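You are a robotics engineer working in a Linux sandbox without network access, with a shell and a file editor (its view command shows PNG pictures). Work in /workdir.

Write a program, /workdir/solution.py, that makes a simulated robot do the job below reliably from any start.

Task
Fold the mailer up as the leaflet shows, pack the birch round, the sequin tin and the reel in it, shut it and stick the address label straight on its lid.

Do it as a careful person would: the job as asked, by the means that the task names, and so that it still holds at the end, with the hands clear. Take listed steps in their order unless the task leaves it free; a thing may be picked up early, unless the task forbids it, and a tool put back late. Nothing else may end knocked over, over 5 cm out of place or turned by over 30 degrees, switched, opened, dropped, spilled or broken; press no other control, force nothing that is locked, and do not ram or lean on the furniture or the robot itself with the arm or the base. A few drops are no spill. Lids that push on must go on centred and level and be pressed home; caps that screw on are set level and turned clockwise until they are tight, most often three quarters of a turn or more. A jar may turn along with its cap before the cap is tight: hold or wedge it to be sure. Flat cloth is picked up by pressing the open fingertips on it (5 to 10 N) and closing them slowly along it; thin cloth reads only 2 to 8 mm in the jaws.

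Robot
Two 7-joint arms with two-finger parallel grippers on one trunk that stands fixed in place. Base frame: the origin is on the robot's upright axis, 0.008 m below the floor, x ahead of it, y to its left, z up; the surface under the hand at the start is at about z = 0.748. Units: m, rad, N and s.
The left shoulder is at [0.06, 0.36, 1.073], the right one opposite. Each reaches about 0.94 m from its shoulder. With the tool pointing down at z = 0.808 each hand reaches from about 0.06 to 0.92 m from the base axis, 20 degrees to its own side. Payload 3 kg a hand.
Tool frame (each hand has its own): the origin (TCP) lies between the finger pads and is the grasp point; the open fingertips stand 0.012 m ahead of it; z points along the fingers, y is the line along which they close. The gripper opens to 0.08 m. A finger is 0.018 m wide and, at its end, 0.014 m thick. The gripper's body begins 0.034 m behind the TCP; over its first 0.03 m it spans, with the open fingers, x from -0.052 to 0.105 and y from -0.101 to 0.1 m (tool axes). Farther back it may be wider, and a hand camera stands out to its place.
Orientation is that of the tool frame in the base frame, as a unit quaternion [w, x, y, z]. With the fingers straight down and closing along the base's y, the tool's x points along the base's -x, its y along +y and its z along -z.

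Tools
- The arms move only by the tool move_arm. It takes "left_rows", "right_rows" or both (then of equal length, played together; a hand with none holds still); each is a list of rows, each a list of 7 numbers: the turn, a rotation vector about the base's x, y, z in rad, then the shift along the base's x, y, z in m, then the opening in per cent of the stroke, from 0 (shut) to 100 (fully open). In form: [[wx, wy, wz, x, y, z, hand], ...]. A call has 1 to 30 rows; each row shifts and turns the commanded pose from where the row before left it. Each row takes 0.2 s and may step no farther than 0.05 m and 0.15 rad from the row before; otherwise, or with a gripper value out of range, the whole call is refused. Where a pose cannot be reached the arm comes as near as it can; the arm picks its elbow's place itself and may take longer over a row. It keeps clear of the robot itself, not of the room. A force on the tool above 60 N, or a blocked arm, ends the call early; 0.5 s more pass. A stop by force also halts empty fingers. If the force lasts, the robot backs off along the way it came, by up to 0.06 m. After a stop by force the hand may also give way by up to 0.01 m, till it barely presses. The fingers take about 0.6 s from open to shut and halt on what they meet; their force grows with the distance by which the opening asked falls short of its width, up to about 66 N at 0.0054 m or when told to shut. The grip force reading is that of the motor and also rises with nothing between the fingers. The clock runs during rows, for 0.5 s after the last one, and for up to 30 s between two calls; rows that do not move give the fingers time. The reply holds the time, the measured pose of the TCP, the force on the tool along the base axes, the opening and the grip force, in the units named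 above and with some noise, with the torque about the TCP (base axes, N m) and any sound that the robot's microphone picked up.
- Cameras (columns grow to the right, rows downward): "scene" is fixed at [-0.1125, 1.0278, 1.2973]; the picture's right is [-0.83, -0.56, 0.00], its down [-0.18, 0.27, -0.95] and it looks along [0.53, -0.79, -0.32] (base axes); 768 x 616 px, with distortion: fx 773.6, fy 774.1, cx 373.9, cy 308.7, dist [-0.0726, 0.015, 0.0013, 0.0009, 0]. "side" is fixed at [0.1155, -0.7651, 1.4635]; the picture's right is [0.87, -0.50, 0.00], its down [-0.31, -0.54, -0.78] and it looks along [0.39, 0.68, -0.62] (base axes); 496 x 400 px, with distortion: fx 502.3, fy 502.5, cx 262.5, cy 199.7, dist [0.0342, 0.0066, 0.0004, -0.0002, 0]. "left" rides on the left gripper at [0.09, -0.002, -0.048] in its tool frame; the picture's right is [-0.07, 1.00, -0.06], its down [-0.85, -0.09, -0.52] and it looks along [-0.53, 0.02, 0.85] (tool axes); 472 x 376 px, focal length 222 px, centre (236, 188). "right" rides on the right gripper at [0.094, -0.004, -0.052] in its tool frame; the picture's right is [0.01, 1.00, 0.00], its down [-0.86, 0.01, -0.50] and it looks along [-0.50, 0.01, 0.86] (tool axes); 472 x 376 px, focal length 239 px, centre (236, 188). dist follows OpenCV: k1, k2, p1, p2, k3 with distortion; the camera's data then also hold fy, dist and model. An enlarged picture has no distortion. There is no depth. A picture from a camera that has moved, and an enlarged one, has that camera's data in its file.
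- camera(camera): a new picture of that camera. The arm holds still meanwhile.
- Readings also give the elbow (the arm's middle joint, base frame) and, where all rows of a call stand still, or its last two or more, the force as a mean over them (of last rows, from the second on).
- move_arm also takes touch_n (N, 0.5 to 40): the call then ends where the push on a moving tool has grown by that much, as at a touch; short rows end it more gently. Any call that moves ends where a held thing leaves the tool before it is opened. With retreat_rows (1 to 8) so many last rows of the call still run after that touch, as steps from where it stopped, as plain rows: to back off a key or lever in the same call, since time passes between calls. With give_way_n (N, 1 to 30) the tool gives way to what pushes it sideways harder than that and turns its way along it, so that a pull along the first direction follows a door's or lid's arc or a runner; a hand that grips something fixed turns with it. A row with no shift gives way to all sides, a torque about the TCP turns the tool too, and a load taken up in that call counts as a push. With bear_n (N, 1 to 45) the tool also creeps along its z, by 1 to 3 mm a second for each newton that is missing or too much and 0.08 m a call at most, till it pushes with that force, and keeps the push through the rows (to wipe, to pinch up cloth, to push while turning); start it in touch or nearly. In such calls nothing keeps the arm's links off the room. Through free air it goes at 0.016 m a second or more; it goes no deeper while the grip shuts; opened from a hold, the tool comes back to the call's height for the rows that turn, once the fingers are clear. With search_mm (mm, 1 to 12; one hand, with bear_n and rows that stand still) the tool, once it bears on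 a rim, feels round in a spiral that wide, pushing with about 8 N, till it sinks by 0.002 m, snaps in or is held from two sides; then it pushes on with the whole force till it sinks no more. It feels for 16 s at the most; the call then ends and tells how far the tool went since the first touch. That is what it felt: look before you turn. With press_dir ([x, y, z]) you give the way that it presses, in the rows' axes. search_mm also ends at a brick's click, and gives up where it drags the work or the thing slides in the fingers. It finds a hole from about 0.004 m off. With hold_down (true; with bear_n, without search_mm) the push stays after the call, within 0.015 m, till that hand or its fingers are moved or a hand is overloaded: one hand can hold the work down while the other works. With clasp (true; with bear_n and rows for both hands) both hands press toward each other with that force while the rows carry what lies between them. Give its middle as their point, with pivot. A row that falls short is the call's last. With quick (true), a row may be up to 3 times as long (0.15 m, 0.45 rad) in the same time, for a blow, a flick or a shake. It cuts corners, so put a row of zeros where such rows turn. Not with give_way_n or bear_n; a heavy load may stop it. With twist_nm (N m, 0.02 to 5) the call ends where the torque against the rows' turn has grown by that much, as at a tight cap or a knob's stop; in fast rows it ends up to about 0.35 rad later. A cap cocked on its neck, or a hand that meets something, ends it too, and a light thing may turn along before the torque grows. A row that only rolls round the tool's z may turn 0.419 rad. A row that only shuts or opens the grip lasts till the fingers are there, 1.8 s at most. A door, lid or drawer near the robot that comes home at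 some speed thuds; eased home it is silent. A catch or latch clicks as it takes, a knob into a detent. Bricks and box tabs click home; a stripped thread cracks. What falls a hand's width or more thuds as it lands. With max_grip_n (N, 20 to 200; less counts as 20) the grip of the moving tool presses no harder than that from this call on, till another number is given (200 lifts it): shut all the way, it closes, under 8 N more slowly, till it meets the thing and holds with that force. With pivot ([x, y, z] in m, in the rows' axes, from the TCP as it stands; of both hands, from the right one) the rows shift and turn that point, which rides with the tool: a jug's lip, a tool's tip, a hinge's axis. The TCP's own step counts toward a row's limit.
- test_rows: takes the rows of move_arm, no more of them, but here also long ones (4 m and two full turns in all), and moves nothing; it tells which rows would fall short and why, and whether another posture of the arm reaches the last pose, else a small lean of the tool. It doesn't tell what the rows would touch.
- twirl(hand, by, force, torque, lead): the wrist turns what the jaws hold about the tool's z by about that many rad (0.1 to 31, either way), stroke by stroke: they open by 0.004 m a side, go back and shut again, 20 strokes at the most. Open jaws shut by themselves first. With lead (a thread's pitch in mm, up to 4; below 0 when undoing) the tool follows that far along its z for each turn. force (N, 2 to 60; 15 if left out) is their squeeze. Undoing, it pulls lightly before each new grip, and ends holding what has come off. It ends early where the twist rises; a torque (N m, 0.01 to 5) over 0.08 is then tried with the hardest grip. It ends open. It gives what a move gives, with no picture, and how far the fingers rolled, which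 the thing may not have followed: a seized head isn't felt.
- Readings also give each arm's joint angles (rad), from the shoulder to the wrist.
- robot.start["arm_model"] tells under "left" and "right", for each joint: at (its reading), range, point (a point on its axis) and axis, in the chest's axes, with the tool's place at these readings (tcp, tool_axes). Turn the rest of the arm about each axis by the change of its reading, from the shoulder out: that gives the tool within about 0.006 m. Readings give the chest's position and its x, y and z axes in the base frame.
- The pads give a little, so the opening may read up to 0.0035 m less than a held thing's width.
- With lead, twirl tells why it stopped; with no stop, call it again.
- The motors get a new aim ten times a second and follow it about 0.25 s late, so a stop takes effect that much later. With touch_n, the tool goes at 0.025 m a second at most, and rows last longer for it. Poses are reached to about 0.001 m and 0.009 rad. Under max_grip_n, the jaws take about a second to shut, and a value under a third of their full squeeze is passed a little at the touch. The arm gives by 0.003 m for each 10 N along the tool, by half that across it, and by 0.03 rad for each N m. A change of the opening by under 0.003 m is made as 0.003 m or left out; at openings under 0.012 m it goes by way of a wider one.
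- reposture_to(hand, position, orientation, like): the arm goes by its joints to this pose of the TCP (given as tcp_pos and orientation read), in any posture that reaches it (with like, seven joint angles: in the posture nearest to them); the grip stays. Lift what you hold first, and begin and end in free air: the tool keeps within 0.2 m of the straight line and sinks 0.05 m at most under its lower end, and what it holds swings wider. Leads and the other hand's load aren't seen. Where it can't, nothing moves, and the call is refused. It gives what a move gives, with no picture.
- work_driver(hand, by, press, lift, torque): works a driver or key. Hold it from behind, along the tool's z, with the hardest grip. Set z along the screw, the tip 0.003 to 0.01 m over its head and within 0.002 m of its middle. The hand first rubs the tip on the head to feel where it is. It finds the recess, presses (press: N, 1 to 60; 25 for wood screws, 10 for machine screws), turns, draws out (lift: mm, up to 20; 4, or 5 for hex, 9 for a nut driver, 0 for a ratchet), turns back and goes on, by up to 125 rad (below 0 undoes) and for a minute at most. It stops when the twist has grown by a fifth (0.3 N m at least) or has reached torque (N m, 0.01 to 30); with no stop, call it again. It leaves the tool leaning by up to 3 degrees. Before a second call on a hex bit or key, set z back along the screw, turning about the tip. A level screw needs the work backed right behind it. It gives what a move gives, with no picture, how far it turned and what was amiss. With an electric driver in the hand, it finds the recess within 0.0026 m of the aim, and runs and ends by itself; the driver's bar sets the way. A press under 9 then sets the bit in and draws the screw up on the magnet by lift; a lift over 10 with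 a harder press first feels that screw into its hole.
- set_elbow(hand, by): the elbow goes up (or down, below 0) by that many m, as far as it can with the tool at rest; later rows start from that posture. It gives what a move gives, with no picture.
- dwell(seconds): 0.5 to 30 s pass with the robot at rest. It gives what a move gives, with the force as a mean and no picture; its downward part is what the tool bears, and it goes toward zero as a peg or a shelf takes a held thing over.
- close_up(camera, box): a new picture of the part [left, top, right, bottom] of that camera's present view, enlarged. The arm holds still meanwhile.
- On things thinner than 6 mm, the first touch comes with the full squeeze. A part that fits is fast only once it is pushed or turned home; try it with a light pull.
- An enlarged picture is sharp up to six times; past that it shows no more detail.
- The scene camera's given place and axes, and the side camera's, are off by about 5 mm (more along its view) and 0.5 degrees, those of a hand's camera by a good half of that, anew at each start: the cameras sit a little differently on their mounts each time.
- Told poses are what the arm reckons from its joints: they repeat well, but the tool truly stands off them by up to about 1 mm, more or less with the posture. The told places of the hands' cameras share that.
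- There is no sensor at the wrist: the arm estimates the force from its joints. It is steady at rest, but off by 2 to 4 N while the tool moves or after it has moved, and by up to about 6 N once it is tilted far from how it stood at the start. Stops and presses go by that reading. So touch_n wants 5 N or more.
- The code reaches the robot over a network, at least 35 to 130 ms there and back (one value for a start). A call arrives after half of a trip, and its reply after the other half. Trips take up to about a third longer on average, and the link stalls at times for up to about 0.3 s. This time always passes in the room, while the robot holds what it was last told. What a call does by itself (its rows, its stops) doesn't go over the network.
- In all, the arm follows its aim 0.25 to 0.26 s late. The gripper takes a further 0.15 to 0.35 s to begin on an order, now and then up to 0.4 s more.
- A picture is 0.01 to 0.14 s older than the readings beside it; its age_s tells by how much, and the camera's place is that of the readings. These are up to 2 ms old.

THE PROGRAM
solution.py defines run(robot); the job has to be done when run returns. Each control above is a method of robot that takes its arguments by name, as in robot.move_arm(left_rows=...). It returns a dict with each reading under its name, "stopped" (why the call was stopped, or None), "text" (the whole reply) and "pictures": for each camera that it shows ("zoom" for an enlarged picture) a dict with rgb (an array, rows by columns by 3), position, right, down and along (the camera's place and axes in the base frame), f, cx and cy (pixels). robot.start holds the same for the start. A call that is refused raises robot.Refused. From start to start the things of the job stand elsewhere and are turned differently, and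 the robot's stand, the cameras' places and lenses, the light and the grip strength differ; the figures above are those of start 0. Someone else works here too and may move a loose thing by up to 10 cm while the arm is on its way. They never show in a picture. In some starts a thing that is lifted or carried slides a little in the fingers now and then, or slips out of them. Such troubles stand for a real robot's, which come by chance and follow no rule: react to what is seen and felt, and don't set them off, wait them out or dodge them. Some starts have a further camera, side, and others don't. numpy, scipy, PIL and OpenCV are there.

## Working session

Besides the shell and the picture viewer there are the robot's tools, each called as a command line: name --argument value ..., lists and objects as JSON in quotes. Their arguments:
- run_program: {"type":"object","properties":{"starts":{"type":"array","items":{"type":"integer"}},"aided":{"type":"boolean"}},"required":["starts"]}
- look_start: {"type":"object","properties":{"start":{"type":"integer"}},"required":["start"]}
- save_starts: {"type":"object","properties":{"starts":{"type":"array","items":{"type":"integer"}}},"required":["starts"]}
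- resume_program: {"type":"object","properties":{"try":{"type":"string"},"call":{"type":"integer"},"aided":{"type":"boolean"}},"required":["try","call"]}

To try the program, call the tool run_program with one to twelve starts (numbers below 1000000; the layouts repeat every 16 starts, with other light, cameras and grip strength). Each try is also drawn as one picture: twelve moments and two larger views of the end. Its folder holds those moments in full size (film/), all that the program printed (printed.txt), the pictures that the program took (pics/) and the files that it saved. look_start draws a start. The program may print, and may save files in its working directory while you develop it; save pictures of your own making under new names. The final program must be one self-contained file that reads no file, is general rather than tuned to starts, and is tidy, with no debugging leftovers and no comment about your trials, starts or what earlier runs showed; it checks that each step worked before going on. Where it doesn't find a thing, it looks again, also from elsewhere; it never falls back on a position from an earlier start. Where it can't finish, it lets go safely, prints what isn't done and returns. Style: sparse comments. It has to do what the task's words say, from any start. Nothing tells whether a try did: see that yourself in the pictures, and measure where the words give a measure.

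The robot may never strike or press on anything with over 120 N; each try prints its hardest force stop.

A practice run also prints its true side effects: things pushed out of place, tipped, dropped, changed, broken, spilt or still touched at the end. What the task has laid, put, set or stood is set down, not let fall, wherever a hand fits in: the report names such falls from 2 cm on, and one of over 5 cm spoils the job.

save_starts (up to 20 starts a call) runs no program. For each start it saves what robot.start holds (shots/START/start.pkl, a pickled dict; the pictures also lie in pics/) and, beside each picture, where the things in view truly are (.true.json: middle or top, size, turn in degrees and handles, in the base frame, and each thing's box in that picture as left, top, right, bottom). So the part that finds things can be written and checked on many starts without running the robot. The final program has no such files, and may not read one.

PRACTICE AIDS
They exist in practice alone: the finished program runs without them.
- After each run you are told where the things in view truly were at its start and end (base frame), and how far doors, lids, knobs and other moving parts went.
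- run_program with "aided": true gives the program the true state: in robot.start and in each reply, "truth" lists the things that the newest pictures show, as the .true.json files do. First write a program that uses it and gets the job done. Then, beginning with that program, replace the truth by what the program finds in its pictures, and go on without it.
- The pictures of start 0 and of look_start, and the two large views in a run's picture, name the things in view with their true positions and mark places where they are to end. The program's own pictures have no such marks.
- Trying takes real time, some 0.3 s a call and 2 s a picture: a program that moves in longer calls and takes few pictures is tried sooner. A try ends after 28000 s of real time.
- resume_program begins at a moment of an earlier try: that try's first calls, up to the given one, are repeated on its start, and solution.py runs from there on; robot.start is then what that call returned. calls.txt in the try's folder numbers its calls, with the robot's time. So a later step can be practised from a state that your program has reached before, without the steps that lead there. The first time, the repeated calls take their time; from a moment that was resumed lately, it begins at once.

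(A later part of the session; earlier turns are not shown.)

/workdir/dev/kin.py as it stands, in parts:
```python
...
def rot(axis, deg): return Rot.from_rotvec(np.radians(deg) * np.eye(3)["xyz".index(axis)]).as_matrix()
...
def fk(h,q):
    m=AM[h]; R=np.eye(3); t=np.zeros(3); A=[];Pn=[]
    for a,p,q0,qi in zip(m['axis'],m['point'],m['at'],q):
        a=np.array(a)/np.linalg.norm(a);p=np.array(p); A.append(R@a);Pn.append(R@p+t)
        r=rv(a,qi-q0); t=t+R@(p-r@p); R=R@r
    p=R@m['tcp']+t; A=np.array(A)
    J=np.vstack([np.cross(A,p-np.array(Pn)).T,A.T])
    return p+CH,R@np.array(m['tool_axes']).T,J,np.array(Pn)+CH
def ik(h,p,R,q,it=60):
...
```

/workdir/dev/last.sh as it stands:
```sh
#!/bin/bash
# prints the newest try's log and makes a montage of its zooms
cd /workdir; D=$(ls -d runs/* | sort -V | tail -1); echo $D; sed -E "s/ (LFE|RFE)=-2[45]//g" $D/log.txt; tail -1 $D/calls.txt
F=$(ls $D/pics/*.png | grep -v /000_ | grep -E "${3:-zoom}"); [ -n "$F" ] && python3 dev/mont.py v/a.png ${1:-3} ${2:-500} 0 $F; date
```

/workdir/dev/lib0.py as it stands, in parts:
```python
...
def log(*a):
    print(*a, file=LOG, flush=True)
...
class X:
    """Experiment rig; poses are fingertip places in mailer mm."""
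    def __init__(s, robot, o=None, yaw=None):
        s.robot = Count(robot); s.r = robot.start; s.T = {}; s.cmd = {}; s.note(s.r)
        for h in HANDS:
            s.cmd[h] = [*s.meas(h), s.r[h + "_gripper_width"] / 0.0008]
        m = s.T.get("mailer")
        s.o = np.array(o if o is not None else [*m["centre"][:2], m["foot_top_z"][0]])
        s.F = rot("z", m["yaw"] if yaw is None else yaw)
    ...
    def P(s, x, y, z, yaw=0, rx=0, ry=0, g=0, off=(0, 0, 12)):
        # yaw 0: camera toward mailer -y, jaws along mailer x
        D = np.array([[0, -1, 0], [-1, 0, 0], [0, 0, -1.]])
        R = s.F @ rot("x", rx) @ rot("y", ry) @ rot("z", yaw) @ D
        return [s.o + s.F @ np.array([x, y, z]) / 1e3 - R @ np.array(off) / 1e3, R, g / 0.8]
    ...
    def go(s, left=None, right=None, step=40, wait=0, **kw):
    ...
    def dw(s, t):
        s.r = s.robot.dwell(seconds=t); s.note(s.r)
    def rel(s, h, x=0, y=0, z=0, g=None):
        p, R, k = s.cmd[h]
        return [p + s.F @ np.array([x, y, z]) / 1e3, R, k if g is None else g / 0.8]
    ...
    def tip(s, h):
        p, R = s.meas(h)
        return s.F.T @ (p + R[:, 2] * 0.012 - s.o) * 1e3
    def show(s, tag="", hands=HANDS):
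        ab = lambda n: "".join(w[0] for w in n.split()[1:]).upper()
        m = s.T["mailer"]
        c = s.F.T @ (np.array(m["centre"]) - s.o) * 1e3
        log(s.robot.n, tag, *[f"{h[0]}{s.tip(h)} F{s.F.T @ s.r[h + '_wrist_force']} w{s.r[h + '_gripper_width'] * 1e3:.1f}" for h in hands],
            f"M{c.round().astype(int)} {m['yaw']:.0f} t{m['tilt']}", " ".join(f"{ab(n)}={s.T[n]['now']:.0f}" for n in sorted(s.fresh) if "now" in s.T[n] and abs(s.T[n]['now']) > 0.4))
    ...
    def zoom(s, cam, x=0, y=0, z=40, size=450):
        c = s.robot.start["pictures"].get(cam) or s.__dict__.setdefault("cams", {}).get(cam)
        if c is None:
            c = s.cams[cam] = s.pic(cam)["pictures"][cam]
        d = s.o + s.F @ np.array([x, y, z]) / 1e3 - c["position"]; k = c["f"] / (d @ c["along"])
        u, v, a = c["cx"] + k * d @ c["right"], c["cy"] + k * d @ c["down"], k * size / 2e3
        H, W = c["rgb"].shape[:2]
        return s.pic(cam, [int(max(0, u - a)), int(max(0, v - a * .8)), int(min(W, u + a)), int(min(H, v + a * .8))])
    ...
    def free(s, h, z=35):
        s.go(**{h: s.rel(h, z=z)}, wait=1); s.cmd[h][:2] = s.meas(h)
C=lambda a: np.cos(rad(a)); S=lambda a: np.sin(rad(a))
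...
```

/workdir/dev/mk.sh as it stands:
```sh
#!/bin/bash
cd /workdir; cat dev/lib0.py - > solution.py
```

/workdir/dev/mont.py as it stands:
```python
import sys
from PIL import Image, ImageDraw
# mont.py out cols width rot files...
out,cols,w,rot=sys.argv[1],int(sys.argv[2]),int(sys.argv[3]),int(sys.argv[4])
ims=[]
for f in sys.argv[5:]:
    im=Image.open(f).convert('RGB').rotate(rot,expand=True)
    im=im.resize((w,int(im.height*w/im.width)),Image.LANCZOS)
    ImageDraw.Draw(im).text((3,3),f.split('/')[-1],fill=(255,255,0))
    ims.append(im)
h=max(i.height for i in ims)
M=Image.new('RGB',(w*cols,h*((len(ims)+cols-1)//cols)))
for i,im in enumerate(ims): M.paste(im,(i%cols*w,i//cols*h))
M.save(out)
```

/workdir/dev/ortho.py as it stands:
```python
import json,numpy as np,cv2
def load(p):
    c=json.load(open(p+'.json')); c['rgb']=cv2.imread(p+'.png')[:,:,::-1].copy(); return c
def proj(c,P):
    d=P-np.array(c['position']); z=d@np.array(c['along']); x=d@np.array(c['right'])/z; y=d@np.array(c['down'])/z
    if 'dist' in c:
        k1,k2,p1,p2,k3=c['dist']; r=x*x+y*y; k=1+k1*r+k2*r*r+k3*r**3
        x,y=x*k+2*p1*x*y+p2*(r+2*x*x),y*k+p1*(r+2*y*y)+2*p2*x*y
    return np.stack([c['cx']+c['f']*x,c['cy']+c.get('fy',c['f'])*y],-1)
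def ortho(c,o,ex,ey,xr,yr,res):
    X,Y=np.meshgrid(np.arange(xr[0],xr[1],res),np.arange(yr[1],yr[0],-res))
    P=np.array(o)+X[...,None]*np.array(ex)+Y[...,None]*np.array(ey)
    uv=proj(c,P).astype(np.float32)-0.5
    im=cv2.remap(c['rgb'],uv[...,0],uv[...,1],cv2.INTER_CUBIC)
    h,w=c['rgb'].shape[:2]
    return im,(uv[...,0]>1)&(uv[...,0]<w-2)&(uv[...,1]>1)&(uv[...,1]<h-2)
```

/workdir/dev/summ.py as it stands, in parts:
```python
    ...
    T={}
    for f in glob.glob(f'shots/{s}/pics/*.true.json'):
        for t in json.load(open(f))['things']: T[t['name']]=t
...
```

resume_program --try "016_start10" --call 40 --aided true

```text
start 10: the program ran to its end; ended at 132 s after 21 calls; force stops 0; side effects: post box left inner is still touched; picture: runs/023_start10/film.png
truly, at the start (base frame, m): mailer middle [0.479, -0.068, 0.743], turned -87.0 degrees; birch round middle [0.449, 0.339, 0.758], turned 166.0 degrees; mailer inside top [0.483, -0.068, 0.745], turned -87.0 degrees; sequin tin middle [0.525, 0.308, 0.758], turned 34.0 degrees; reel middle [0.572, 0.235, 0.759], turned 80.0 degrees; address label middle [0.481, -0.391, 0.817], turned -106.0 degrees; mailer right outer wall middle [0.486, -0.201, 0.743], turned to 0.0 degrees (shut 90.0, open 0.0); mailer right wall top middle [0.489, -0.238, 0.743], turned to 0.0 degrees (shut 90.0, open 0.0); mailer right inner wall middle [0.491, -0.276, 0.743], turned to 0.0 degrees (shut 90.0, open 0.0); mailer right back ear middle [0.58, -0.185, 0.743], turned to 0.0 degrees (shut 90.0, open 0.0); label feeder middle [0.506, -0.399, 0.779], turned -106.0 degrees; mailer right front ear middle [0.391, -0.196, 0.743], turned to -0.0 degrees (shut 90.0, open 0.0); mailer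 back wall middle [0.575, -0.062, 0.743], turned to -0.0 degrees (shut 90.0, open 0.0); mailer right lid wing middle [0.676, -0.169, 0.743], turned to 0.0 degrees (shut 90.0, open 0.0); goods board middle [0.512, 0.303, 0.746], turned -132.0 degrees; mailer front wall middle [0.383, -0.073, 0.743], turned to 0.0 degrees (shut 90.0, open 0.0)
truly, at the end (base frame, m): mailer middle [0.421, -0.072, 0.743], turned -88.0 degrees; birch round middle [0.449, 0.339, 0.758], turned 166.0 degrees; mailer inside top [0.425, -0.072, 0.745], turned -88.0 degrees; sequin tin middle [0.525, 0.308, 0.758], turned 34.0 degrees; reel middle [0.572, 0.235, 0.759], turned 80.0 degrees; address label middle [0.481, -0.391, 0.817], turned -106.0 degrees; mailer left inner wall middle [0.412, 0.136, 0.743], turned to 0.3 degrees (shut 90.0, open 0.0); mailer left wall top middle [0.414, 0.099, 0.743], turned to -0.3 degrees (shut 90.0, open 0.0); mailer left outer wall middle [0.416, 0.061, 0.743], turned to 0.0 degrees (shut 90.0, open 0.0); mailer tuck flap middle [0.599, -0.064, 0.905], turned to 5.2 degrees (shut 90.0, open 0.0); mailer left front ear middle [0.342, 0.045, 0.776], turned to -24.5 degrees (shut 90.0, open 0.0); mailer left back ear middle [0.509, 0.054, 0.753], turned to 1.3 degrees (shut 90.0, open 0.0); mailer lid middle [0.57, -0.066, 0.819], turned to 53.2 degrees (shut 90.0, open 0.0); mailer right lid wing middle [0.575, -0.178, 0.819], turned to 0.0 degrees (shut 90.0, open 0.0); mailer left lid wing middle [0.565, 0.047, 0.819], turned to 0.0 degrees (shut 90.0, open 0.0); goods board middle [0.512, 0.303, 0.746], turned -132.0 degrees
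truly, parts that move: mailer right outer wall turns from 90 (shut) to 0 (open) degrees: 0 at the start, 0 to 0 on the way, 0 at the end; mailer right wall top turns from 90 (shut) to 0 (open) degrees: 0 at the start, 0 to 0 on the way, 0 at the end; mailer right inner wall turns from 90 (shut) to 0 (open) degrees: 0 at the start, 0 to 0 on the way, 0 at the end; mailer right back ear turns from 90 (shut) to 0 (open) degrees: 0 at the start, 0 to 0 on the way, 0 at the end; mailer right front ear turns from 90 (shut) to 0 (open) degrees: -0 at the start, -0 to -0 on the way, -0 at the end; mailer back wall turns from 90 (shut) to 0 (open) degrees: -0 at the start, -0 to 46.5 on the way, 16.4 at the end; mailer right lid wing turns from 90 (shut) to 0 (open) degrees: 0 at the start, 0 to 0 on the way, 0 at the end; mailer front wall turns from 90 (shut) to 0 (open) degrees: 0 at the start, 0 to 87.7 on the way, 87.7 at the end
```

```bash
cd /workdir; dev/last.sh 2 600
```

```text
runs/023_start10
0 s l[-206.7   -4.1    2.7] F[-4.  -8.  29.3] w79.2 r[ 38.6 251.6  36.3] F[-0.2  0.1  3.9] w2.8 M[0 0 1] -88 t0 LBE=1 TF=89
1 (8, 12, 0, 0) r[ 38.8 244.5  85.4] F[-4.4 -0.4 -2.3] w2.8 M[0 0 1] -88 t0 BW=10 LBE=1 L=8 TF=71
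2 (45, 30, 0, 0) r[ 39.4 145.4 203.1] F[-1.5  7.7  4.2] w2.8 M[0 0 1] -88 t0 LBE=1 L=15 TF=24
3 (80, 30, 10, 0) r[ 40.   28.3 216.2] F[3.2 0.8 3.9] w2.8 M[0 0 1] -88 t0 LBE=1 L=31 TF=-9
4 (105, 30, 25, 0) r[ 40.  -54.9 183.6] F[1.7 1.1 2.6] w2.8 M[0 0 2] -88 t0 FW=88 LBE=1 L=33 TF=-21
5 (70, 20, 10, 0) r[ 39.7  79.6 219.5] F[2.3 1.7 0.5] w2.8 M[0 0 1] -88 t0 LBE=1 L=24 TF=8
6 (48, 0, 0, 0) r[ 38.4 189.  174.8] F[ 0.2 -1.5 -0.2] w2.8 M[0 0 2] -88 t0 BW=37 LBE=1 L=17 TF=36
7 (46, 0, -25, 1) r[ 39.1 208.5 167.1] F[ 1.1 -0.8 -1.4] w2.8 M[0 0 2] -88 t0 LBE=1 L=14 TF=14
8 (46, 0, -25, 5) r[ 38.8 211.6 170. ] F[-0.1 -2.3 -3.2] w2.8 M[0 0 7] -88 t0 LBE=1 LIW=2 LOW=-4 LWT=2 L=12 TF=15
9 (56, -22, -25, 0) r[ 39.  217.3 157.1] F[1.3 2.2 2.8] w2.8 M[0 0 1] -88 t0 LBE=1 L=15 TF=18
10 (70, -35, -15, 0) r[ 39.  196.3 170.1] F[-1.5  6.4  3.8] w2.8 M[0 0 1] -88 t0 LBE=1 L=26 TF=19
11 (100, -45, 0, 0) r[ 39.5 121.7 204. ] F[4.8 4.3 5.6] w2.8 M[0 0 1] -88 t0 LBE=1 L=40 TF=6
12 (125, -60, 0, 0) r[ 39.   75.2 202.1] F[2.2 3.  4.3] w2.8 M[0 0 2] -88 t0 BW=46 LBE=1 L=60 TF=-16
13 (140, -75, 0, 0) r[ 39.2  61.7 189. ] F[1.8 1.4 3.7] w2.8 M[0 0 2] -88 t0 BW=40 LBE=1 L=76 TF=-26
14 (150, -90, 0, 0) r[ 39.3  63.6 174.1] F[ 3.  -0.4  2.9] w2.8 M[0 0 2] -88 t0 BW=28 LBE=1 L=91 TF=-29
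15 (156, -110, 0, 0) r[ 39.1  84.1 149.4] F[4.4 0.6 4.1] w2.8 M[0 0 2] -88 t0 BW=2 LBE=1 L=111 TF=-23
16 (125, -85, 10, 0) r[ 38.8 109.2 167.5] F[ 2.1 -0.3 -0.6] w2.8 M[0 0 2] -88 t0 BW=10 LBE=1 L=87 TF=2
17 (90, -64, 0, 0) r[ 38.6 170.3 156.2] F[ 1.1 -1.7  0.4] w2.8 M[0 0 2] -88 t0 BW=5 LBE=1 L=66 TF=18
19 off l[-206.6   -3.9    2.7] F[-3.7 -7.6 29.1] w79.6 r[ 38.4 190.6 216. ] F[-1.1 -0.8 -3.3] w69.6 M[0 0 1] -88 t0 LBE=1 L=53 TF=5
21 off l[-206.6   -3.9    2.7] F[-3.7 -7.6 29.1] w79.6 r[ 38.4 190.6 216. ] F[-1.1 -0.8 -3.3] w69.6 M[0 0 1] -88 t0 LBE=1 L=53 TF=5
61 131.9 s close_up
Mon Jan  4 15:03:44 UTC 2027
```

```bash
cd /workdir; dev/mk.sh <<'EOF'
def run(robot):
    from scipy.optimize import least_squares
    x=X(robot); P=x.P; R=['right']; L=['left']; Y=172; Z=26; LE=-25
    x.go(left=[P(-120,Y,50,-179,rx=LE,g=80),P(-120,Y,14,-179,rx=LE,g=80)],step=12)
    x.go(left=[P(-80-g/2,Y,z,-179,rx=LE,g=g) for g,z in ((60,14),(50,16),(40,20),(30,Z),(20,Z+2),(14,Z+2))],step=12,wait=2); x.show('in',L)
    x.go(left=P(-87,Y,Z+2,-179,rx=LE,g=8),wait=2)
    x.go(left=P(-87,Y,Z-12,-179,rx=LE,g=8),step=2,touch_n=6); x.show('palm',L); Z=x.tip('left')[2]+.5
    x.go(left=P(-87,Y,Z,-179,rx=LE),wait=5,max_grip_n=200); x.show('pinch',L)
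    x.free('right',80); x.go(right=[P(80,100,130,90,g=40),P(75,-61.5,130,90,g=40),P(75,-62,95,90,g=40)]); x.go(right=P(75,-61.5,31,90,g=40),step=10);x.go(right=P(75,-61.5,31,90),wait=5); x.show('front')
    u,v=Y-130.5,Z-1.5; c=np.array([61.5,1.5]); pts=[]
    def ch(b,A,g=0):
        return P(-87,c[0]+69*C(b)+u*C(A)-v*S(A),c[1]+69*S(b)+u*S(A)+v*C(A),-179,rx=A+LE,g=g)
    prev=(0,0)
    for k in ((12,25),(32,50),(50,50),(70,50),(85,50),(100,50),(110,50),(120,50),(130,50),(140,50),(148,50),(154,50),(158,50),(140,50),(120,45),(90,30)):
        x.go(left=[ch(*w) for w in np.linspace(prev,k,4)[1:]],step=10,wait=1); x.show(str(k),L); prev=k
        A=k[1]; t=x.tip('left')[1:]; h=t-[u*C(A)-v*S(A),u*S(A)+v*C(A)]; F=(x.F.T@x.r['left_wrist_force'])[1:]
        if k[0]>=85 and len(pts)<9:
            pts.append(h); Pp=np.array(pts); wt=0.7**np.arange(len(pts))[::-1]
            c=least_squares(lambda c:np.r_[wt*(np.linalg.norm(Pp-c,axis=1)-69),0.03*(c-[55,1.5])],c).x
            log('     c',c,np.degrees(np.arctan2(*(h-c)[::-1])).round(1))
        if np.linalg.norm(F)>40: break
        if k[0]==158: x.dw(3); x.zoom('side',0,60,80,500); x.show('top'); log(x.r['left_joint angles'])
    x.go(left=ch(*k,g=10),wait=3); x.go(left=x.rel('left',x=-25,g=70),step=5,wait=2); x.go(left=x.rel('left',z=70,y=-10),step=12); x.show('off')
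    x.zoom('side',0,60,80,500); x.show('off')
EOF
```

```text
(no output)
```

resume_program --try "018_start10" --call 28 --aided true

```text
start 10: the program ran to its end; ended at 115 s after 32 calls; force stops 0; side effects: post box front is still touched; picture: runs/024_start10/film.png
truly, at the start (base frame, m): mailer middle [0.479, -0.068, 0.743], turned -87.0 degrees; birch round middle [0.449, 0.339, 0.758], turned 166.0 degrees; mailer inside top [0.483, -0.068, 0.745], turned -87.0 degrees; sequin tin middle [0.525, 0.308, 0.758], turned 34.0 degrees; reel middle [0.572, 0.235, 0.759], turned 80.0 degrees; address label middle [0.481, -0.391, 0.817], turned -106.0 degrees; mailer right outer wall middle [0.486, -0.201, 0.743], turned to 0.0 degrees (shut 90.0, open 0.0); mailer right wall top middle [0.489, -0.238, 0.743], turned to 0.0 degrees (shut 90.0, open 0.0); mailer right inner wall middle [0.491, -0.276, 0.743], turned to 0.0 degrees (shut 90.0, open 0.0); mailer right back ear middle [0.58, -0.185, 0.743], turned to 0.0 degrees (shut 90.0, open 0.0); label feeder middle [0.506, -0.399, 0.779], turned -106.0 degrees; mailer right front ear middle [0.391, -0.196, 0.743], turned to -0.0 degrees (shut 90.0, open 0.0); mailer back wall middle [0.575, -0.062, 0.743], turned to -0.0 degrees (shut 90.0, open 0.0); mailer right lid wing middle [0.676, -0.169, 0.743], turned to 0.0 degrees (shut 90.0, open 0.0); goods board middle [0.512, 0.303, 0.746], turned -132.0 degrees; mailer front wall middle [0.383, -0.073, 0.743], turned to 0.0 degrees (shut 90.0, open 0.0)
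truly, at the end (base frame, m): mailer middle [0.48, -0.073, 0.743], turned -87.0 degrees; birch round middle [0.449, 0.339, 0.758], turned 166.0 degrees; mailer inside top [0.484, -0.072, 0.745], turned -87.0 degrees; sequin tin middle [0.525, 0.308, 0.758], turned 34.0 degrees; reel middle [0.572, 0.235, 0.759], turned 80.0 degrees; address label middle [0.481, -0.391, 0.817], turned -106.0 degrees; mailer right front ear middle [0.413, -0.196, 0.776], turned to -24.5 degrees (shut 90.0, open 0.0); mailer front wall middle [0.418, -0.076, 0.777], turned to 90.0 degrees (shut 90.0, open 0.0); mailer right outer wall middle [0.487, -0.205, 0.743], turned to 0.2 degrees (shut 90.0, open 0.0); mailer left lid wing middle [0.601, 0.037, 0.85], turned to 51.7 degrees (shut 90.0, open 0.0); mailer right wall top middle [0.489, -0.243, 0.743], turned to 0.1 degrees (shut 90.0, open 0.0); mailer back wall middle [0.549, -0.069, 0.777], turned to 77.8 degrees (shut 90.0, open 0.0); mailer right back ear middle [0.564, -0.189, 0.774], turned to -21.0 degrees (shut 90.0, open 0.0); mailer right inner wall middle [0.491, -0.28, 0.744], turned to -0.0 degrees (shut 90.0, open 0.0); mailer left back ear middle [0.552, 0.052, 0.773], turned to -22.5 degrees (shut 90.0, open 0.0); mailer lid middle [0.612, -0.066, 0.831], turned to -58.2 degrees (shut 90.0, open 0.0)
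truly, parts that move: mailer right outer wall turns from 90 (shut) to 0 (open) degrees: 0 at the start, 0 to 1.4 on the way, 0.2 at the end; mailer right wall top turns from 90 (shut) to 0 (open) degrees: 0 at the start, 0 to 0.1 on the way, 0.1 at the end; mailer right inner wall turns from 90 (shut) to 0 (open) degrees: 0 at the start, 0 to 0 on the way, -0 at the end; mailer right back ear turns from 90 (shut) to 0 (open) degrees: 0 at the start, -43.3 to 0.1 on the way, -21 at the end; mailer right front ear turns from 90 (shut) to 0 (open) degrees: -0 at the start, -24.6 to -0 on the way, -24.5 at the end; mailer back wall turns from 90 (shut) to 0 (open) degrees: -0 at the start, -0 to 140.9 on the way, 77.8 at the end; mailer right lid wing turns from 90 (shut) to 0 (open) degrees: 0 at the start, 0 to 2.6 on the way, 2.6 at the end; mailer front wall turns from 90 (shut) to 0 (open) degrees: 0 at the start, 0 to 102.7 on the way, 90 at the end
```

```bash
cd /workdir; dev/last.sh 2 600
```

```text
runs/024_start10
2 in l[-86.7 173.   28.5] F[-1.6 -0.3  2.2] w14.0 M[0 0 1] -87 t0 LLW=84
4 palm l[-87.8 172.8  25.4] F[-1.1 -0.7  4.3] w8.0 M[0 0 1] -87 t0 LLW=87
5 pinch l[-86.8 171.9  25.9] F[-2.  -1.9  3.2] w2.8 M[0 0 1] -87 t0 LLW=91
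9 front l[-85.4 171.5  25.8] F[ 2.6 -2.5  3.5] w2.8 r[ 73.7 -60.7  32. ] F[-2.4  2.4 -2. ] w2.8 M[3 1 1] -86 t0 FW=89 LLW=90
10 (12, 25) l[-85.9 156.   55. ] F[ 2.1 -2.4  0.8] w2.8 M[3 0 3] -86 t1 BW=8 FW=90 LLW=90 L=15
11 (32, 50) l[-86.9 130.2  86. ] F[-0.2  2.8  1. ] w2.8 M[ 3 -3  9] -86 t7 BW=12 FW=97 LLW=90 L=30 ROW=1
12 (50, 50) l[-89.1 120.6 104. ] F[-3.6  9.4  3.2] w2.8 M[ 3 -6 14] -85 t12 BW=13 FW=103 LLW=90 L=26 ROW=1
13 (70, 50) l[-89.7  98.2 115.1] F[-4.1  7.   2.9] w2.8 M[ 3 -7  7] -84 t6 BW=45 FW=97 LLW=90 L=2 ROW=1
14 (85, 50) l[-88.3  80.  118.5] F[-1.1  6.3  0.9] w2.8 M[ 3 -6  4] -85 t2 BW=68 FW=93 LLW=89 L=-17 ROW=1
     c [55.6  4. ] 76.2
15 (100, 50) l[-88.1  55.6 120.7] F[-1.1  4.6  0.6] w2.8 M[ 3 -7  2] -84 t1 BW=88 FW=92 LLW=89 L=-37 ROW=1
     c [53.8  4.5] 95.1
16 (110, 50) l[-87.6  41.5 117.2] F[0.4 4.2 1. ] w2.8 M[ 3 -7  1] -84 t0 BW=101 FW=92 LLW=89 L=-48 ROW=1
     c [55.3  4.3] 108.4
17 (120, 50) l[-87.3  31.8 114.3] F[-0.5  2.5  5.1] w2.8 M[ 3 -7  1] -84 t0 BW=110 FW=91 LLW=89 LOW=1 L=-57 ROW=1
     c [53.5  4.3] 115.3
18 (130, 50) l[-86.7  19.5 108.2] F[-1.3  0.2  7. ] w2.8 M[ 3 -7  1] -84 t0 BW=121 FW=91 LLW=89 LOW=1 L=-69 ROW=1
     c [51.   3.8] 124.7
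19 (140, 50) l[-86.    7.6  99. ] F[0.5 0.1 8.1] w2.8 M[ 3 -7  1] -84 t0 BW=134 FW=91 LLW=89 L=-82
     c [49.2  3.1] 135.7
20 (148, 50) l[-85.6   1.8  92.8] F[ 0.9  5.4 11.2] w2.8 M[ 3 -7  1] -84 t0 BW=141 FW=90 LBE=-10 LLW=88 L=-88 RBE=-10
     c [48.4  2.8] 142.1
21 (154, 50) l[-85.7  -2.3  86.9] F[-0.8  4.5 13.7] w2.8 M[ 3 -7  1] -84 t0 FW=90 LBE=-25 LLW=88 L=-94 RBE=-25
     c [48.2  2.7] 147.9
22 (158, 50) l[-85.5  -5.   82.4] F[-0.   3.3 14.7] w2.8 M[ 3 -7  1] -84 t0 FW=90 LBE=-40 LLW=88 L=-99 RBE=-39 RLW=1
     c [48.   2.5] 152.0
25 top l[-85.4  -5.7  81.2] F[ 0.1  2.1 12.5] w2.8 r[ 75.  -64.   31.4] F[ 1.7 -5.3  2.8] w3.2 M[ 3 -7  1] -84 t0 FW=91 LBE=-46 LLW=88 L=-100 RBE=-43 RLW=3
[0.859, 0.353, -0.197, 2.356, -1.155, 0.243, -1.272]
26 (140, 50) l[-86.6   4.8  94. ] F[ 3.4  2.7 -1. ] w2.8 M[ 2 -5  2] -85 t0 BW=140 FW=90 LBE=-22 LLW=88 L=-88 RBE=-21
27 (120, 45) l[-86.1  26.5 108.1] F[ 1.1  0.2 -0.1] w2.8 M[ 3 -3  2] -85 t1 BW=123 FW=92 LBE=-22 LLW=89 L=-77 RBE=-21
28 (90, 30) l[-85.5  72.6 112.9] F[1.6 0.  3.5] w2.8 M[ 3 -2  1] -86 t0 BW=95 FW=90 LBE=-22 LLW=90 L=-63 RBE=-21
31 off l[-110.2   61.2  182.6] F[ 1.1 -0.9  0.2] w70.4 r[ 74.3 -61.7  31.6] F[0.  0.2 1.3] w2.8 M[5 0 1] -87 t0 BW=78 FW=90 LBE=-22 LLW=52 L=-58 RBE=-21
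32 off l[-110.2   61.2  182.6] F[ 1.1 -0.9  0.2] w70.4 r[ 74.3 -61.7  31.6] F[0.  0.2 1.3] w2.8 M[5 0 1] -87 t0 BW=78 FW=90 LBE=-22 LLW=52 L=-58 RBE=-21
60 115.2 s close_up
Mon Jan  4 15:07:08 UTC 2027
```

```bash
cd /workdir; cat >> dev/lib0.py <<'EOF'
def ears(x,h):
    k=1 if h=='right' else -1; H=[h]
    E=lambda u,y,z,lean: x.P(k*u,y,z,-90*k,ry=k*lean)
    for s,y0 in ((1,118),(-1,105)):
        x.go(**{h:[E(175,s*y0,80,55),E(170,s*y0,45,60),E(137,s*y0,42,60)]},step=15); x.show('behind',H); log('   ',x.r[h+'_joint angles'])
        x.go(**{h:[E(137,s*80,42,60),E(132,s*45,44,55)]},step=8); x.show('45',H)
        x.go(**{h:[E(115,s*25,48,30),E(98,s*18,48,15)]},step=8); x.show('90',H)
        x.go(**{h:[E(80,s*18,48,15),E(68,s*24,48,15)]},step=8,wait=10); x.show('130',H)
        x.go(**{h:[E(80,s*18,48,15),E(118,s*18,48,15),E(125,s*18,100,15),E(175,s*18,100,45)]},step=10); x.show('off',H)
EOF
dev/mk.sh <<'EOF'
def run(robot):
    x=X(robot); P=x.P; R=['right']; L=['left']; x.cmd['right'][2]=0
    x.go(left=[P(-190,40,200,179),P(-200,20,170,90,ry=-40)],step=25); x.show('s'); 
    ears(x,'left')
    x.zoom('side',0,60,80,500); x.show('off')
EOF
```

```text
(no output)
```

resume_program --try "024_start10" --call 60 --aided true

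```text
start 10: the program ran to its end; ended at 152 s after 13 calls; force stops 0; side effects: post box front is still touched; picture: runs/025_start10/film.png
truly, at the start (base frame, m): mailer middle [0.479, -0.068, 0.743], turned -87.0 degrees; birch round middle [0.449, 0.339, 0.758], turned 166.0 degrees; mailer inside top [0.483, -0.068, 0.745], turned -87.0 degrees; sequin tin middle [0.525, 0.308, 0.758], turned 34.0 degrees; reel middle [0.572, 0.235, 0.759], turned 80.0 degrees; address label middle [0.481, -0.391, 0.817], turned -106.0 degrees; mailer right outer wall middle [0.486, -0.201, 0.743], turned to 0.0 degrees (shut 90.0, open 0.0); mailer right wall top middle [0.489, -0.238, 0.743], turned to 0.0 degrees (shut 90.0, open 0.0); mailer right inner wall middle [0.491, -0.276, 0.743], turned to 0.0 degrees (shut 90.0, open 0.0); mailer right back ear middle [0.58, -0.185, 0.743], turned to 0.0 degrees (shut 90.0, open 0.0); label feeder middle [0.506, -0.399, 0.779], turned -106.0 degrees; mailer right front ear middle [0.391, -0.196, 0.743], turned to -0.0 degrees (shut 90.0, open 0.0); mailer back wall middle [0.575, -0.062, 0.743], turned to -0.0 degrees (shut 90.0, open 0.0); mailer right lid wing middle [0.676, -0.169, 0.743], turned to 0.0 degrees (shut 90.0, open 0.0); goods board middle [0.512, 0.303, 0.746], turned -132.0 degrees; mailer front wall middle [0.383, -0.073, 0.743], turned to 0.0 degrees (shut 90.0, open 0.0)
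truly, at the end (base frame, m): mailer middle [0.48, -0.073, 0.743], turned -87.0 degrees; birch round middle [0.449, 0.339, 0.758], turned 166.0 degrees; mailer inside top [0.484, -0.072, 0.745], turned -87.0 degrees; sequin tin middle [0.525, 0.308, 0.758], turned 34.0 degrees; reel middle [0.572, 0.235, 0.759], turned 80.0 degrees; address label middle [0.481, -0.391, 0.817], turned -106.0 degrees; mailer right front ear middle [0.413, -0.196, 0.776], turned to -24.5 degrees (shut 90.0, open 0.0); mailer front wall middle [0.418, -0.076, 0.777], turned to 90.0 degrees (shut 90.0, open 0.0); mailer right outer wall middle [0.487, -0.205, 0.743], turned to 0.3 degrees (shut 90.0, open 0.0); mailer left wall top middle [0.471, 0.098, 0.743], turned to -0.0 degrees (shut 90.0, open 0.0); mailer left inner wall middle [0.469, 0.135, 0.744], turned to -0.0 degrees (shut 90.0, open 0.0); mailer left front ear middle [0.441, 0.024, 0.777], turned to 82.1 degrees (shut 90.0, open 0.0); mailer left outer wall middle [0.473, 0.06, 0.743], turned to 0.1 degrees (shut 90.0, open 0.0); mailer right wall top middle [0.489, -0.243, 0.744], turned to 0.1 degrees (shut 90.0, open 0.0); mailer left back ear middle [0.553, 0.052, 0.773], turned to -20.6 degrees (shut 90.0, open 0.0); mailer back wall middle [0.55, -0.069, 0.777], turned to 75.5 degrees (shut 90.0, open 0.0)
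truly, parts that move: mailer right outer wall turns from 90 (shut) to 0 (open) degrees: 0 at the start, 0 to 1.4 on the way, 0.3 at the end; mailer right wall top turns from 90 (shut) to 0 (open) degrees: 0 at the start, 0 to 0.1 on the way, 0.1 at the end; mailer right inner wall turns from 90 (shut) to 0 (open) degrees: 0 at the start, 0 to 0 on the way, -0 at the end; mailer right back ear turns from 90 (shut) to 0 (open) degrees: 0 at the start, -43.3 to 0.1 on the way, -19.7 at the end; mailer right front ear turns from 90 (shut) to 0 (open) degrees: -0 at the start, -24.6 to -0 on the way, -24.5 at the end; mailer back wall turns from 90 (shut) to 0 (open) degrees: -0 at the start, -0 to 140.9 on the way, 75.5 at the end; mailer right lid wing turns from 90 (shut) to 0 (open) degrees: 0 at the start, 0 to 2.6 on the way, 2.6 at the end; mailer front wall turns from 90 (shut) to 0 (open) degrees: 0 at the start, 0 to 102.7 on the way, 90 at the end
```

```bash
cd /workdir; dev/last.sh 1 600
```

```text
runs/025_start10
1 s l[-199.8   21.1  171.3] F[2.7 0.3 1.3] w0.0 r[ 69.  -61.4  31.5] F[-0.2 -0.5  2.9] w2.8 M[-1  0  1] -87 t0 BW=77 FW=90 LBE=-22 LLW=52 RBE=-21
   >> ['left hand out of reach, approached as far as the arm can: row 3 (row 3: joint 2, 7 at its end (1 is at the shoulder); short by 0.008 m and 0.017 rad)']
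2 behind l[-192.1   44.1  149.1] F[3.  0.  1.9] w0.0 M[-1  0  1] -87 t0 BW=77 FW=90 LBE=-22 LLW=52 RBE=-21
    [-1.3, 1.726, 1.408, 2.417, -1.457, 0.887, -3.649]
   >> ['left hand out of reach, approached as far as the arm can: row 3 (row 3: joint 2, 7 at its end (1 is at the shoulder); short by 0.008 m and 0.035 rad)']
3 45 l[-183.1   47.9  136.1] F[ 2.8 -0.6  1.1] w0.0 M[-1  0  1] -87 t0 BW=77 FW=90 LBE=-22 LLW=52 RBE=-21
4 90 l[-98.4  17.7  48.7] F[-0.4  0.4  1.3] w0.0 M[0 0 1] -87 t0 BW=76 FW=90 LBE=-22 LLW=78
5 130 l[-68.9  23.4  49.1] F[-1.6 -0.8  1.3] w0.0 M[1 2 1] -88 t0 BW=75 FW=90 LBE=-21 LLW=130
6 off l[-174.7   17.   101. ] F[ 3.7 -0.8  0.8] w0.0 M[0 0 2] -87 t0 FW=90 LBE=-25 LLW=71
7 behind l[-136.5 -106.    42.8] F[4.1 0.6 1.1] w0.0 M[0 0 2] -87 t0 BW=76 FW=90 RBE=-21
    [-1.098, 1.557, 0.841, 2.473, -2.096, 0.079, -3.227]
8 45 l[-132.3  -46.7   44.7] F[ 2.8 -1.6  1.7] w0.0 M[0 2 1] -88 t0 BW=76 FW=90 LBE=-21 LFE=39
9 90 l[-98.3 -19.9  49.3] F[-1.1 -1.1  1.4] w0.0 M[0 1 1] -88 t0 BW=76 FW=90 LBE=-20 LFE=103
10 130 l[-68.7 -25.9  48.5] F[ 1.3 -1.   0.4] w0.0 M[0 0 1] -87 t0 BW=76 FW=90 LBE=-22 LFE=149 RBE=-20
11 off l[-174.3  -20.7  101.9] F[ 3.4 -0.5 -0.1] w0.0 M[0 0 1] -87 t0 BW=76 FW=90 LBE=-21 LFE=82
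13 off l[-174.3  -20.7  101.9] F[ 3.4 -0.5 -0.1] w0.0 r[ 69.1 -61.3  31.4] F[ 0.4 -0.   1.8] w2.8 M[0 0 1] -87 t0 BW=76 FW=90 LBE=-21 LFE=82
73 151.6 s close_up
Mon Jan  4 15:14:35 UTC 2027
```

```bash
cd /workdir; cat > dev/lay.py <<'EOF'
import sys; sys.path.insert(0,'dev')
from ortho import *
import glob,os
def truth(s):
    T={}
    for f in glob.glob(f'shots/{s}/pics/*.true.json'):
        for t in json.load(open(f))['things']: T[t['name']]=t
    return T
if __name__=='__main__':
    tiles=[]
    for s in [i for i in range(16) if i!=8]:
        T=truth(s); z=T['mailer']['foot_top_z'][0]; res=.004
        acc=None
        for cam in ('scene','side','left','right'):
            p=f'shots/{s}/pics/000_{cam}'
            if not os.path.exists(p+'.png'): continue
            c=load(p); im,ok=ortho(c,[0,0,z],[0,-1,0],[1,0,0],(-.76,.76),(0.1,1.1),res)
            if acc is None: acc=im.copy()
            acc[ok]=im[ok]
        acc=np.clip(255*(acc/255.)**.7,0,255).astype(np.uint8)
        for n in ('label feeder','leaflet','goods board','address label','birch round','sequin tin','reel'):
            if n not in T: continue
            t=T[n]; a=np.radians(t['yaw']); R=np.array([[np.cos(a),-np.sin(a)],[np.sin(a),np.cos(a)]])
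            q=(np.array([[1,1],[1,-1],[-1,-1],[-1,1]])*t['size'][:2]/2)@R.T+t['centre'][:2]
            cv2.polylines(acc,[np.c_[(.76-q[:,1])/res,(1.1-q[:,0])/res].astype(np.int32)],True,(0,255,255))
        for k in (.3,.5,.7): acc[int((1.1-k)/res),::6]=255
        acc[::6,190]=255
        cv2.putText(acc,str(s),(5,20),0,.7,(255,255,0),2); tiles.append(acc[:250,:380])
    tiles.append(tiles[0]*0)
    cv2.imwrite('v/a.png',np.vstack([np.hstack(tiles[i:i+4]) for i in range(0,16,4)])[:,:,::-1])
EOF
python3 dev/lay.py
```

```text
(no output)
```

View /workdir/v/a.png

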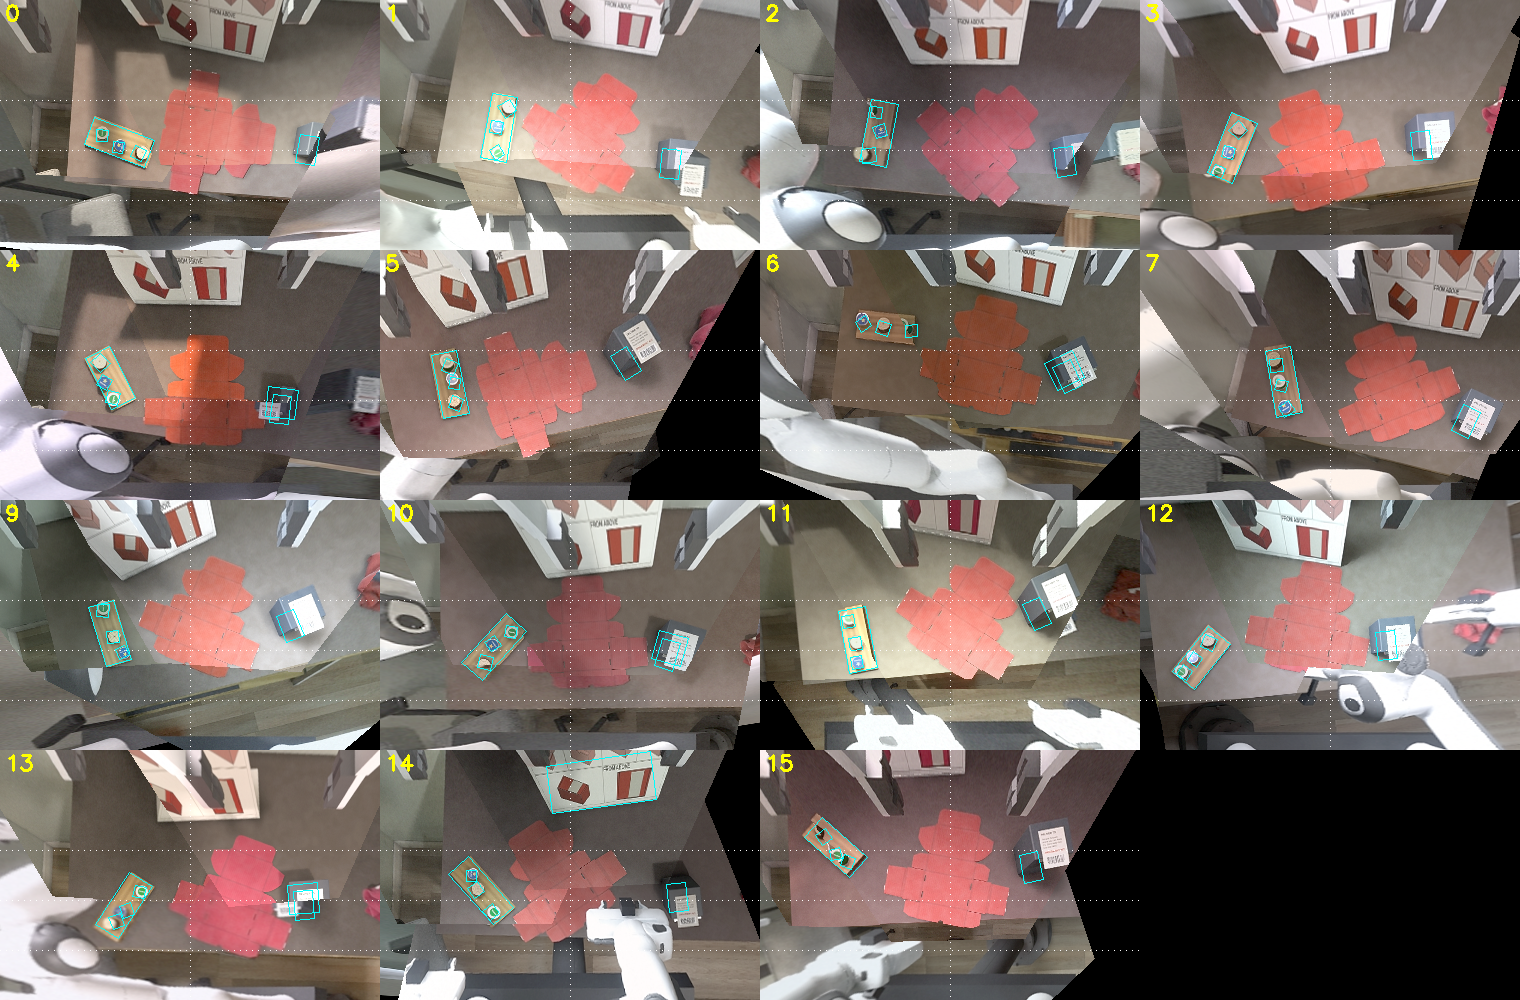

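```bash
cd /workdir; cat >> dev/kin.py <<'EOF'
D0=np.array([[0,-1,0],[-1,0,0],[0,0,-1.]])
def pose(M,x,y,z,yaw=0,rx=0,ry=0):
    F=rot('z',M[2]); R=F@rot('x',rx)@rot('y',ry)@rot('z',yaw)@D0
    return np.array([M[0],M[1],.742])+F@np.array([x,y,z])/1e3-R[:,2]*.012,R
def best(h,p,R,n=14):
    lo,hi=np.array(AM[h]['range']).T; out=[]; rng=np.random.default_rng(0)
    for i in range(n):
        q0=np.array([0,.4,0,2.1,0,.9,-.8])+rng.uniform(-1,1,7)*[.6,.2,.6,.3,2,.5,2.6]
        q,e=ik(h,p,R,q0)
        if e>1e-3: continue
        W=np.array([.3,1,1,.5,.3,.3,.3]); ref=np.array([0,.3,0,1.9,0,1.2,-.8])
        for k in range(25):
            J=fk(h,q)[2]; nv=np.linalg.svd(J)[2][-1]
            g=W*(q-ref)+20*(np.maximum(0,q-hi+.35)-np.maximum(0,lo+.35-q))
            q2,e2=ik(h,p,R,np.clip(q-nv*np.clip(.15*(g@nv),-.15,.15),lo,hi),8)
            if e2>1e-3: break
            q=q2
        out.append((float(W@(q-ref)**2+20*np.sum(np.maximum(0,.35-np.minimum(q-lo,hi-q))**2)),q))
    out.sort(key=lambda a:a[0]); return out
EOF
python3 - <<'EOF'
import sys; sys.path.insert(0,'/workdir/dev')
from kin import *
np.set_printoptions(precision=2,suppress=True,linewidth=150)
for M in ((.48,-.07,-87),(.55,.15,-90),(.5,-.25,-80)):
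    print(M)
    for a in ((-137,118,42,90,0,-60),(-132,45,44,90,0,-55),(-68,24,48,90,0,-15),(-137,-105,42,90,0,-60),(-225,0,60,0,0,-35),(-55,0,60,0,0,0)):
        o=best('left',*pose(M,*a)); print('  ',a,*[(round(c,1),q) for c,q in o[:1]])
EOF
```

```text
(0.48, -0.07, -87)
   (-137, 118, 42, 90, 0, -60) (1.5, array([0.15, 0.67, 0.14, 2.03, 1.57, 0.89, 0.52]))
   (-132, 45, 44, 90, 0, -55) (1.5, array([0.24, 0.53, 0.14, 2.25, 1.69, 0.79, 0.44]))
   (-68, 24, 48, 90, 0, -15) (2.5, array([ 0.79,  0.5 , -0.08,  2.2 ,  0.74,  0.34,  1.66]))
   (-137, -105, 42, 90, 0, -60) (1.8, array([0.31, 0.38, 0.17, 2.63, 2.02, 0.92, 0.12]))
   (-225, 0, 60, 0, 0, -35) (1.0, array([ 0.27,  0.29,  0.11,  2.5 ,  1.44,  0.52, -0.92]))
   (-55, 0, 60, 0, 0, 0) (1.1, array([ 0.77,  0.47, -0.04,  2.17,  0.03,  0.5 ,  0.76]))
(0.55, 0.15, -90)
   (-137, 118, 42, 90, 0, -60) (1.3, array([-0.19,  0.8 ,  0.06,  1.76,  1.12,  1.18,  0.62]))
   (-132, 45, 44, 90, 0, -55) (1.1, array([-0.14,  0.62,  0.02,  2.06,  1.17,  1.07,  0.52]))
   (-68, 24, 48, 90, 0, -15) (1.6, array([ 0.35,  0.45, -0.09,  2.26,  0.7 ,  0.46,  1.2 ]))
   (-137, -105, 42, 90, 0, -60) (1.0, array([-0.19,  0.44, -0.01,  2.49,  1.26,  1.11,  0.24]))
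   (-225, 0, 60, 0, 0, -35) (0.4, array([-0.19,  0.41,  0.  ,  2.27,  0.89,  0.81, -0.93]))
   (-55, 0, 60, 0, 0, 0) (0.7, array([ 0.38,  0.38, -0.06,  2.34,  0.06,  0.43,  0.27]))
(0.5, -0.25, -80)
   (-137, 118, 42, 90, 0, -60) (2.1, array([0.41, 0.8 , 0.22, 1.79, 1.88, 0.62, 0.55]))
   (-132, 45, 44, 90, 0, -55) (2.2, array([0.52, 0.7 , 0.22, 1.93, 2.03, 0.52, 0.49]))
   (-68, 24, 48, 90, 0, -15) (3.0, array([ 0.27,  0.91,  0.63,  1.72, -0.66,  0.5 , -3.33]))
   (-137, -105, 42, 90, 0, -60) (2.6, array([0.66, 0.57, 0.25, 2.23, 2.52, 0.67, 0.11]))
   (-225, 0, 60, 0, 0, -35) (1.4, array([ 0.65,  0.45,  0.15,  2.23,  1.73,  0.29, -0.73]))
   (-55, 0, 60, 0, 0, 0) (1.7, array([ 0.95,  0.8 , -0.05,  1.55,  0.05,  0.79,  1.06]))
```

```bash
cd /workdir; cat >> dev/lib0.py <<'EOF'
def side(x,h):
    k=1 if h=='right' else -1; H=[h]; o='left' if k==1 else 'right'
    t=x.tip(o); base=list(x.cmd[o])
    def roll(r):
        pv=x.o+x.F@np.array([-k*.0985,0,0]); Q=x.F@rot('y',-k*r)@x.F.T
        return [pv+Q@(base[0]-pv),Q@base[1],0]
    W=lambda u,z,lean,g=0,w=13: x.P(k*u,0,z,0,ry=k*lean,g=g,off=(0,k*(g/2+w),12))
    def pt(a,p,d): return 98.5+69*C(a)+6.5*C((a+p)/2)+d*C(p)+1.5*S(p),1.5+69*S(a)+6.5*S((a+p)/2)+d*S(p)-1.5*C(p)
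    x.go(**{h:[W(262,120,35),W(262,58,35)]},step=20); x.go(**{o:[roll(r) for r in (3,6,9,12,15)]}); x.show('rolled',H)
    x.go(**{h:W(215,58,35)},step=8); x.show('under',H)
    x.go(**{h:[W(215-12*i/5,58,35) for i in range(1,6)],o:[roll(r) for r in (12,9,6,3,0)]}); x.show('unroll',H)
    for a,p,lean,g in ((45,67,30,0),(70,112,15,0),(88,148,5,56),(90,180,0,56)):
        x.go(**{h:W(*pt(a,p,46),lean,g)},step=8); x.show(f'{a} {p}',H)
    for p in (205,225,245,260):
        u,z=pt(90,p,33); x.go(**{h:W(u,z,0,102-u,0)},step=4,wait=3); x.show(f'{p}',H)
    x.go(**{h:x.P(k*95,0,36,0)},wait=6); x.show('pinch',H)
    x.go(**{h:x.P(k*95,0,36,0,g=30)},wait=4); x.go(**{h:x.P(k*95,0,120,0,g=30)},step=10); x.show('off',H)
EOF
dev/mk.sh <<'EOF'
def run(robot):
    x=X(robot); P=x.P; R=['right']; L=['left']; x.cmd['right'][2]=0
    x.go(left=[P(-190,40,200,-179,ry=-10),P(-200,40,200,-90,ry=-15),P(-200,40,200,0,ry=-25),P(-200,20,170,90,ry=-45)],step=25); x.show('s'); 
    ears(x,'left')
    x.zoom('side',0,60,80,500); x.show('off')
    side(x,'left')
    x.zoom('side',0,60,80,400); x.show('off')
EOF
```

```text
(no output)
```

resume_program --try "024_start10" --call 60 --aided true

```text
start 10: the program ran to its end; ended at 186 s after 30 calls; force stops 1, the hardest at 72 N; side effects: post box front is still touched; post box left inner is still touched; picture: runs/026_start10/film.png
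truly, at the start (base frame, m): mailer middle [0.479, -0.068, 0.743], turned -87.0 degrees; birch round middle [0.449, 0.339, 0.758], turned 166.0 degrees; mailer inside top [0.483, -0.068, 0.745], turned -87.0 degrees; sequin tin middle [0.525, 0.308, 0.758], turned 34.0 degrees; reel middle [0.572, 0.235, 0.759], turned 80.0 degrees; address label middle [0.481, -0.391, 0.817], turned -106.0 degrees; mailer right outer wall middle [0.486, -0.201, 0.743], turned to 0.0 degrees (shut 90.0, open 0.0); mailer right wall top middle [0.489, -0.238, 0.743], turned to 0.0 degrees (shut 90.0, open 0.0); mailer right inner wall middle [0.491, -0.276, 0.743], turned to 0.0 degrees (shut 90.0, open 0.0); mailer right back ear middle [0.58, -0.185, 0.743], turned to 0.0 degrees (shut 90.0, open 0.0); label feeder middle [0.506, -0.399, 0.779], turned -106.0 degrees; mailer right front ear middle [0.391, -0.196, 0.743], turned to -0.0 degrees (shut 90.0, open 0.0); mailer back wall middle [0.575, -0.062, 0.743], turned to -0.0 degrees (shut 90.0, open 0.0); mailer right lid wing middle [0.676, -0.169, 0.743], turned to 0.0 degrees (shut 90.0, open 0.0); goods board middle [0.512, 0.303, 0.746], turned -132.0 degrees; mailer front wall middle [0.383, -0.073, 0.743], turned to 0.0 degrees (shut 90.0, open 0.0)
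truly, at the end (base frame, m): mailer middle [0.481, -0.073, 0.744], turned -87.0 degrees; birch round middle [0.449, 0.339, 0.758], turned 166.0 degrees; mailer inside top [0.485, -0.072, 0.745], turned -87.0 degrees; sequin tin middle [0.525, 0.308, 0.758], turned 34.0 degrees; reel middle [0.572, 0.235, 0.759], turned 80.0 degrees; address label middle [0.48, -0.392, 0.817], turned -106.0 degrees; mailer left inner wall middle [0.476, 0.025, 0.826], turned to 70.9 degrees (shut 90.0, open 0.0); mailer left wall top middle [0.475, 0.056, 0.809], turned to 21.6 degrees (shut 90.0, open 0.0); mailer right front ear middle [0.414, -0.196, 0.777], turned to -25.2 degrees (shut 90.0, open 0.0); mailer front wall middle [0.419, -0.076, 0.778], turned to 89.3 degrees (shut 90.0, open 0.0); mailer left outer wall middle [0.475, 0.041, 0.774], turned to 64.3 degrees (shut 90.0, open 0.0); mailer left front ear middle [0.442, 0.022, 0.777], turned to 87.6 degrees (shut 90.0, open 0.0); mailer left back ear middle [0.524, 0.03, 0.784], turned to 78.7 degrees (shut 90.0, open 0.0); mailer right outer wall middle [0.488, -0.205, 0.744], turned to 0.4 degrees (shut 90.0, open 0.0); mailer right wall top middle [0.49, -0.243, 0.745], turned to 1.1 degrees (shut 90.0, open 0.0); mailer left lid wing middle [0.613, 0.036, 0.846], turned to 57.3 degrees (shut 90.0, open 0.0)
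truly, parts that move: mailer right outer wall turns from 90 (shut) to 0 (open) degrees: 0 at the start, 0 to 9 on the way, 0.4 at the end; mailer right wall top turns from 90 (shut) to 0 (open) degrees: 0 at the start, 0 to 2.5 on the way, 1.1 at the end; mailer right inner wall turns from 90 (shut) to 0 (open) degrees: 0 at the start, 0 to 1.8 on the way, 1.6 at the end; mailer right back ear turns from 90 (shut) to 0 (open) degrees: 0 at the start, -21 to 0 on the way, -17.8 at the end; mailer right front ear turns from 90 (shut) to 0 (open) degrees: -0 at the start, -27.6 to -0 on the way, -25.2 at the end; mailer back wall turns from 90 (shut) to 0 (open) degrees: -0 at the start, -0 to 92.5 on the way, 69.6 at the end; mailer right lid wing turns from 90 (shut) to 0 (open) degrees: 0 at the start, 0 to 0 on the way, 0 at the end; mailer front wall turns from 90 (shut) to 0 (open) degrees: 0 at the start, 0 to 92.2 on the way, 89.3 at the end
```

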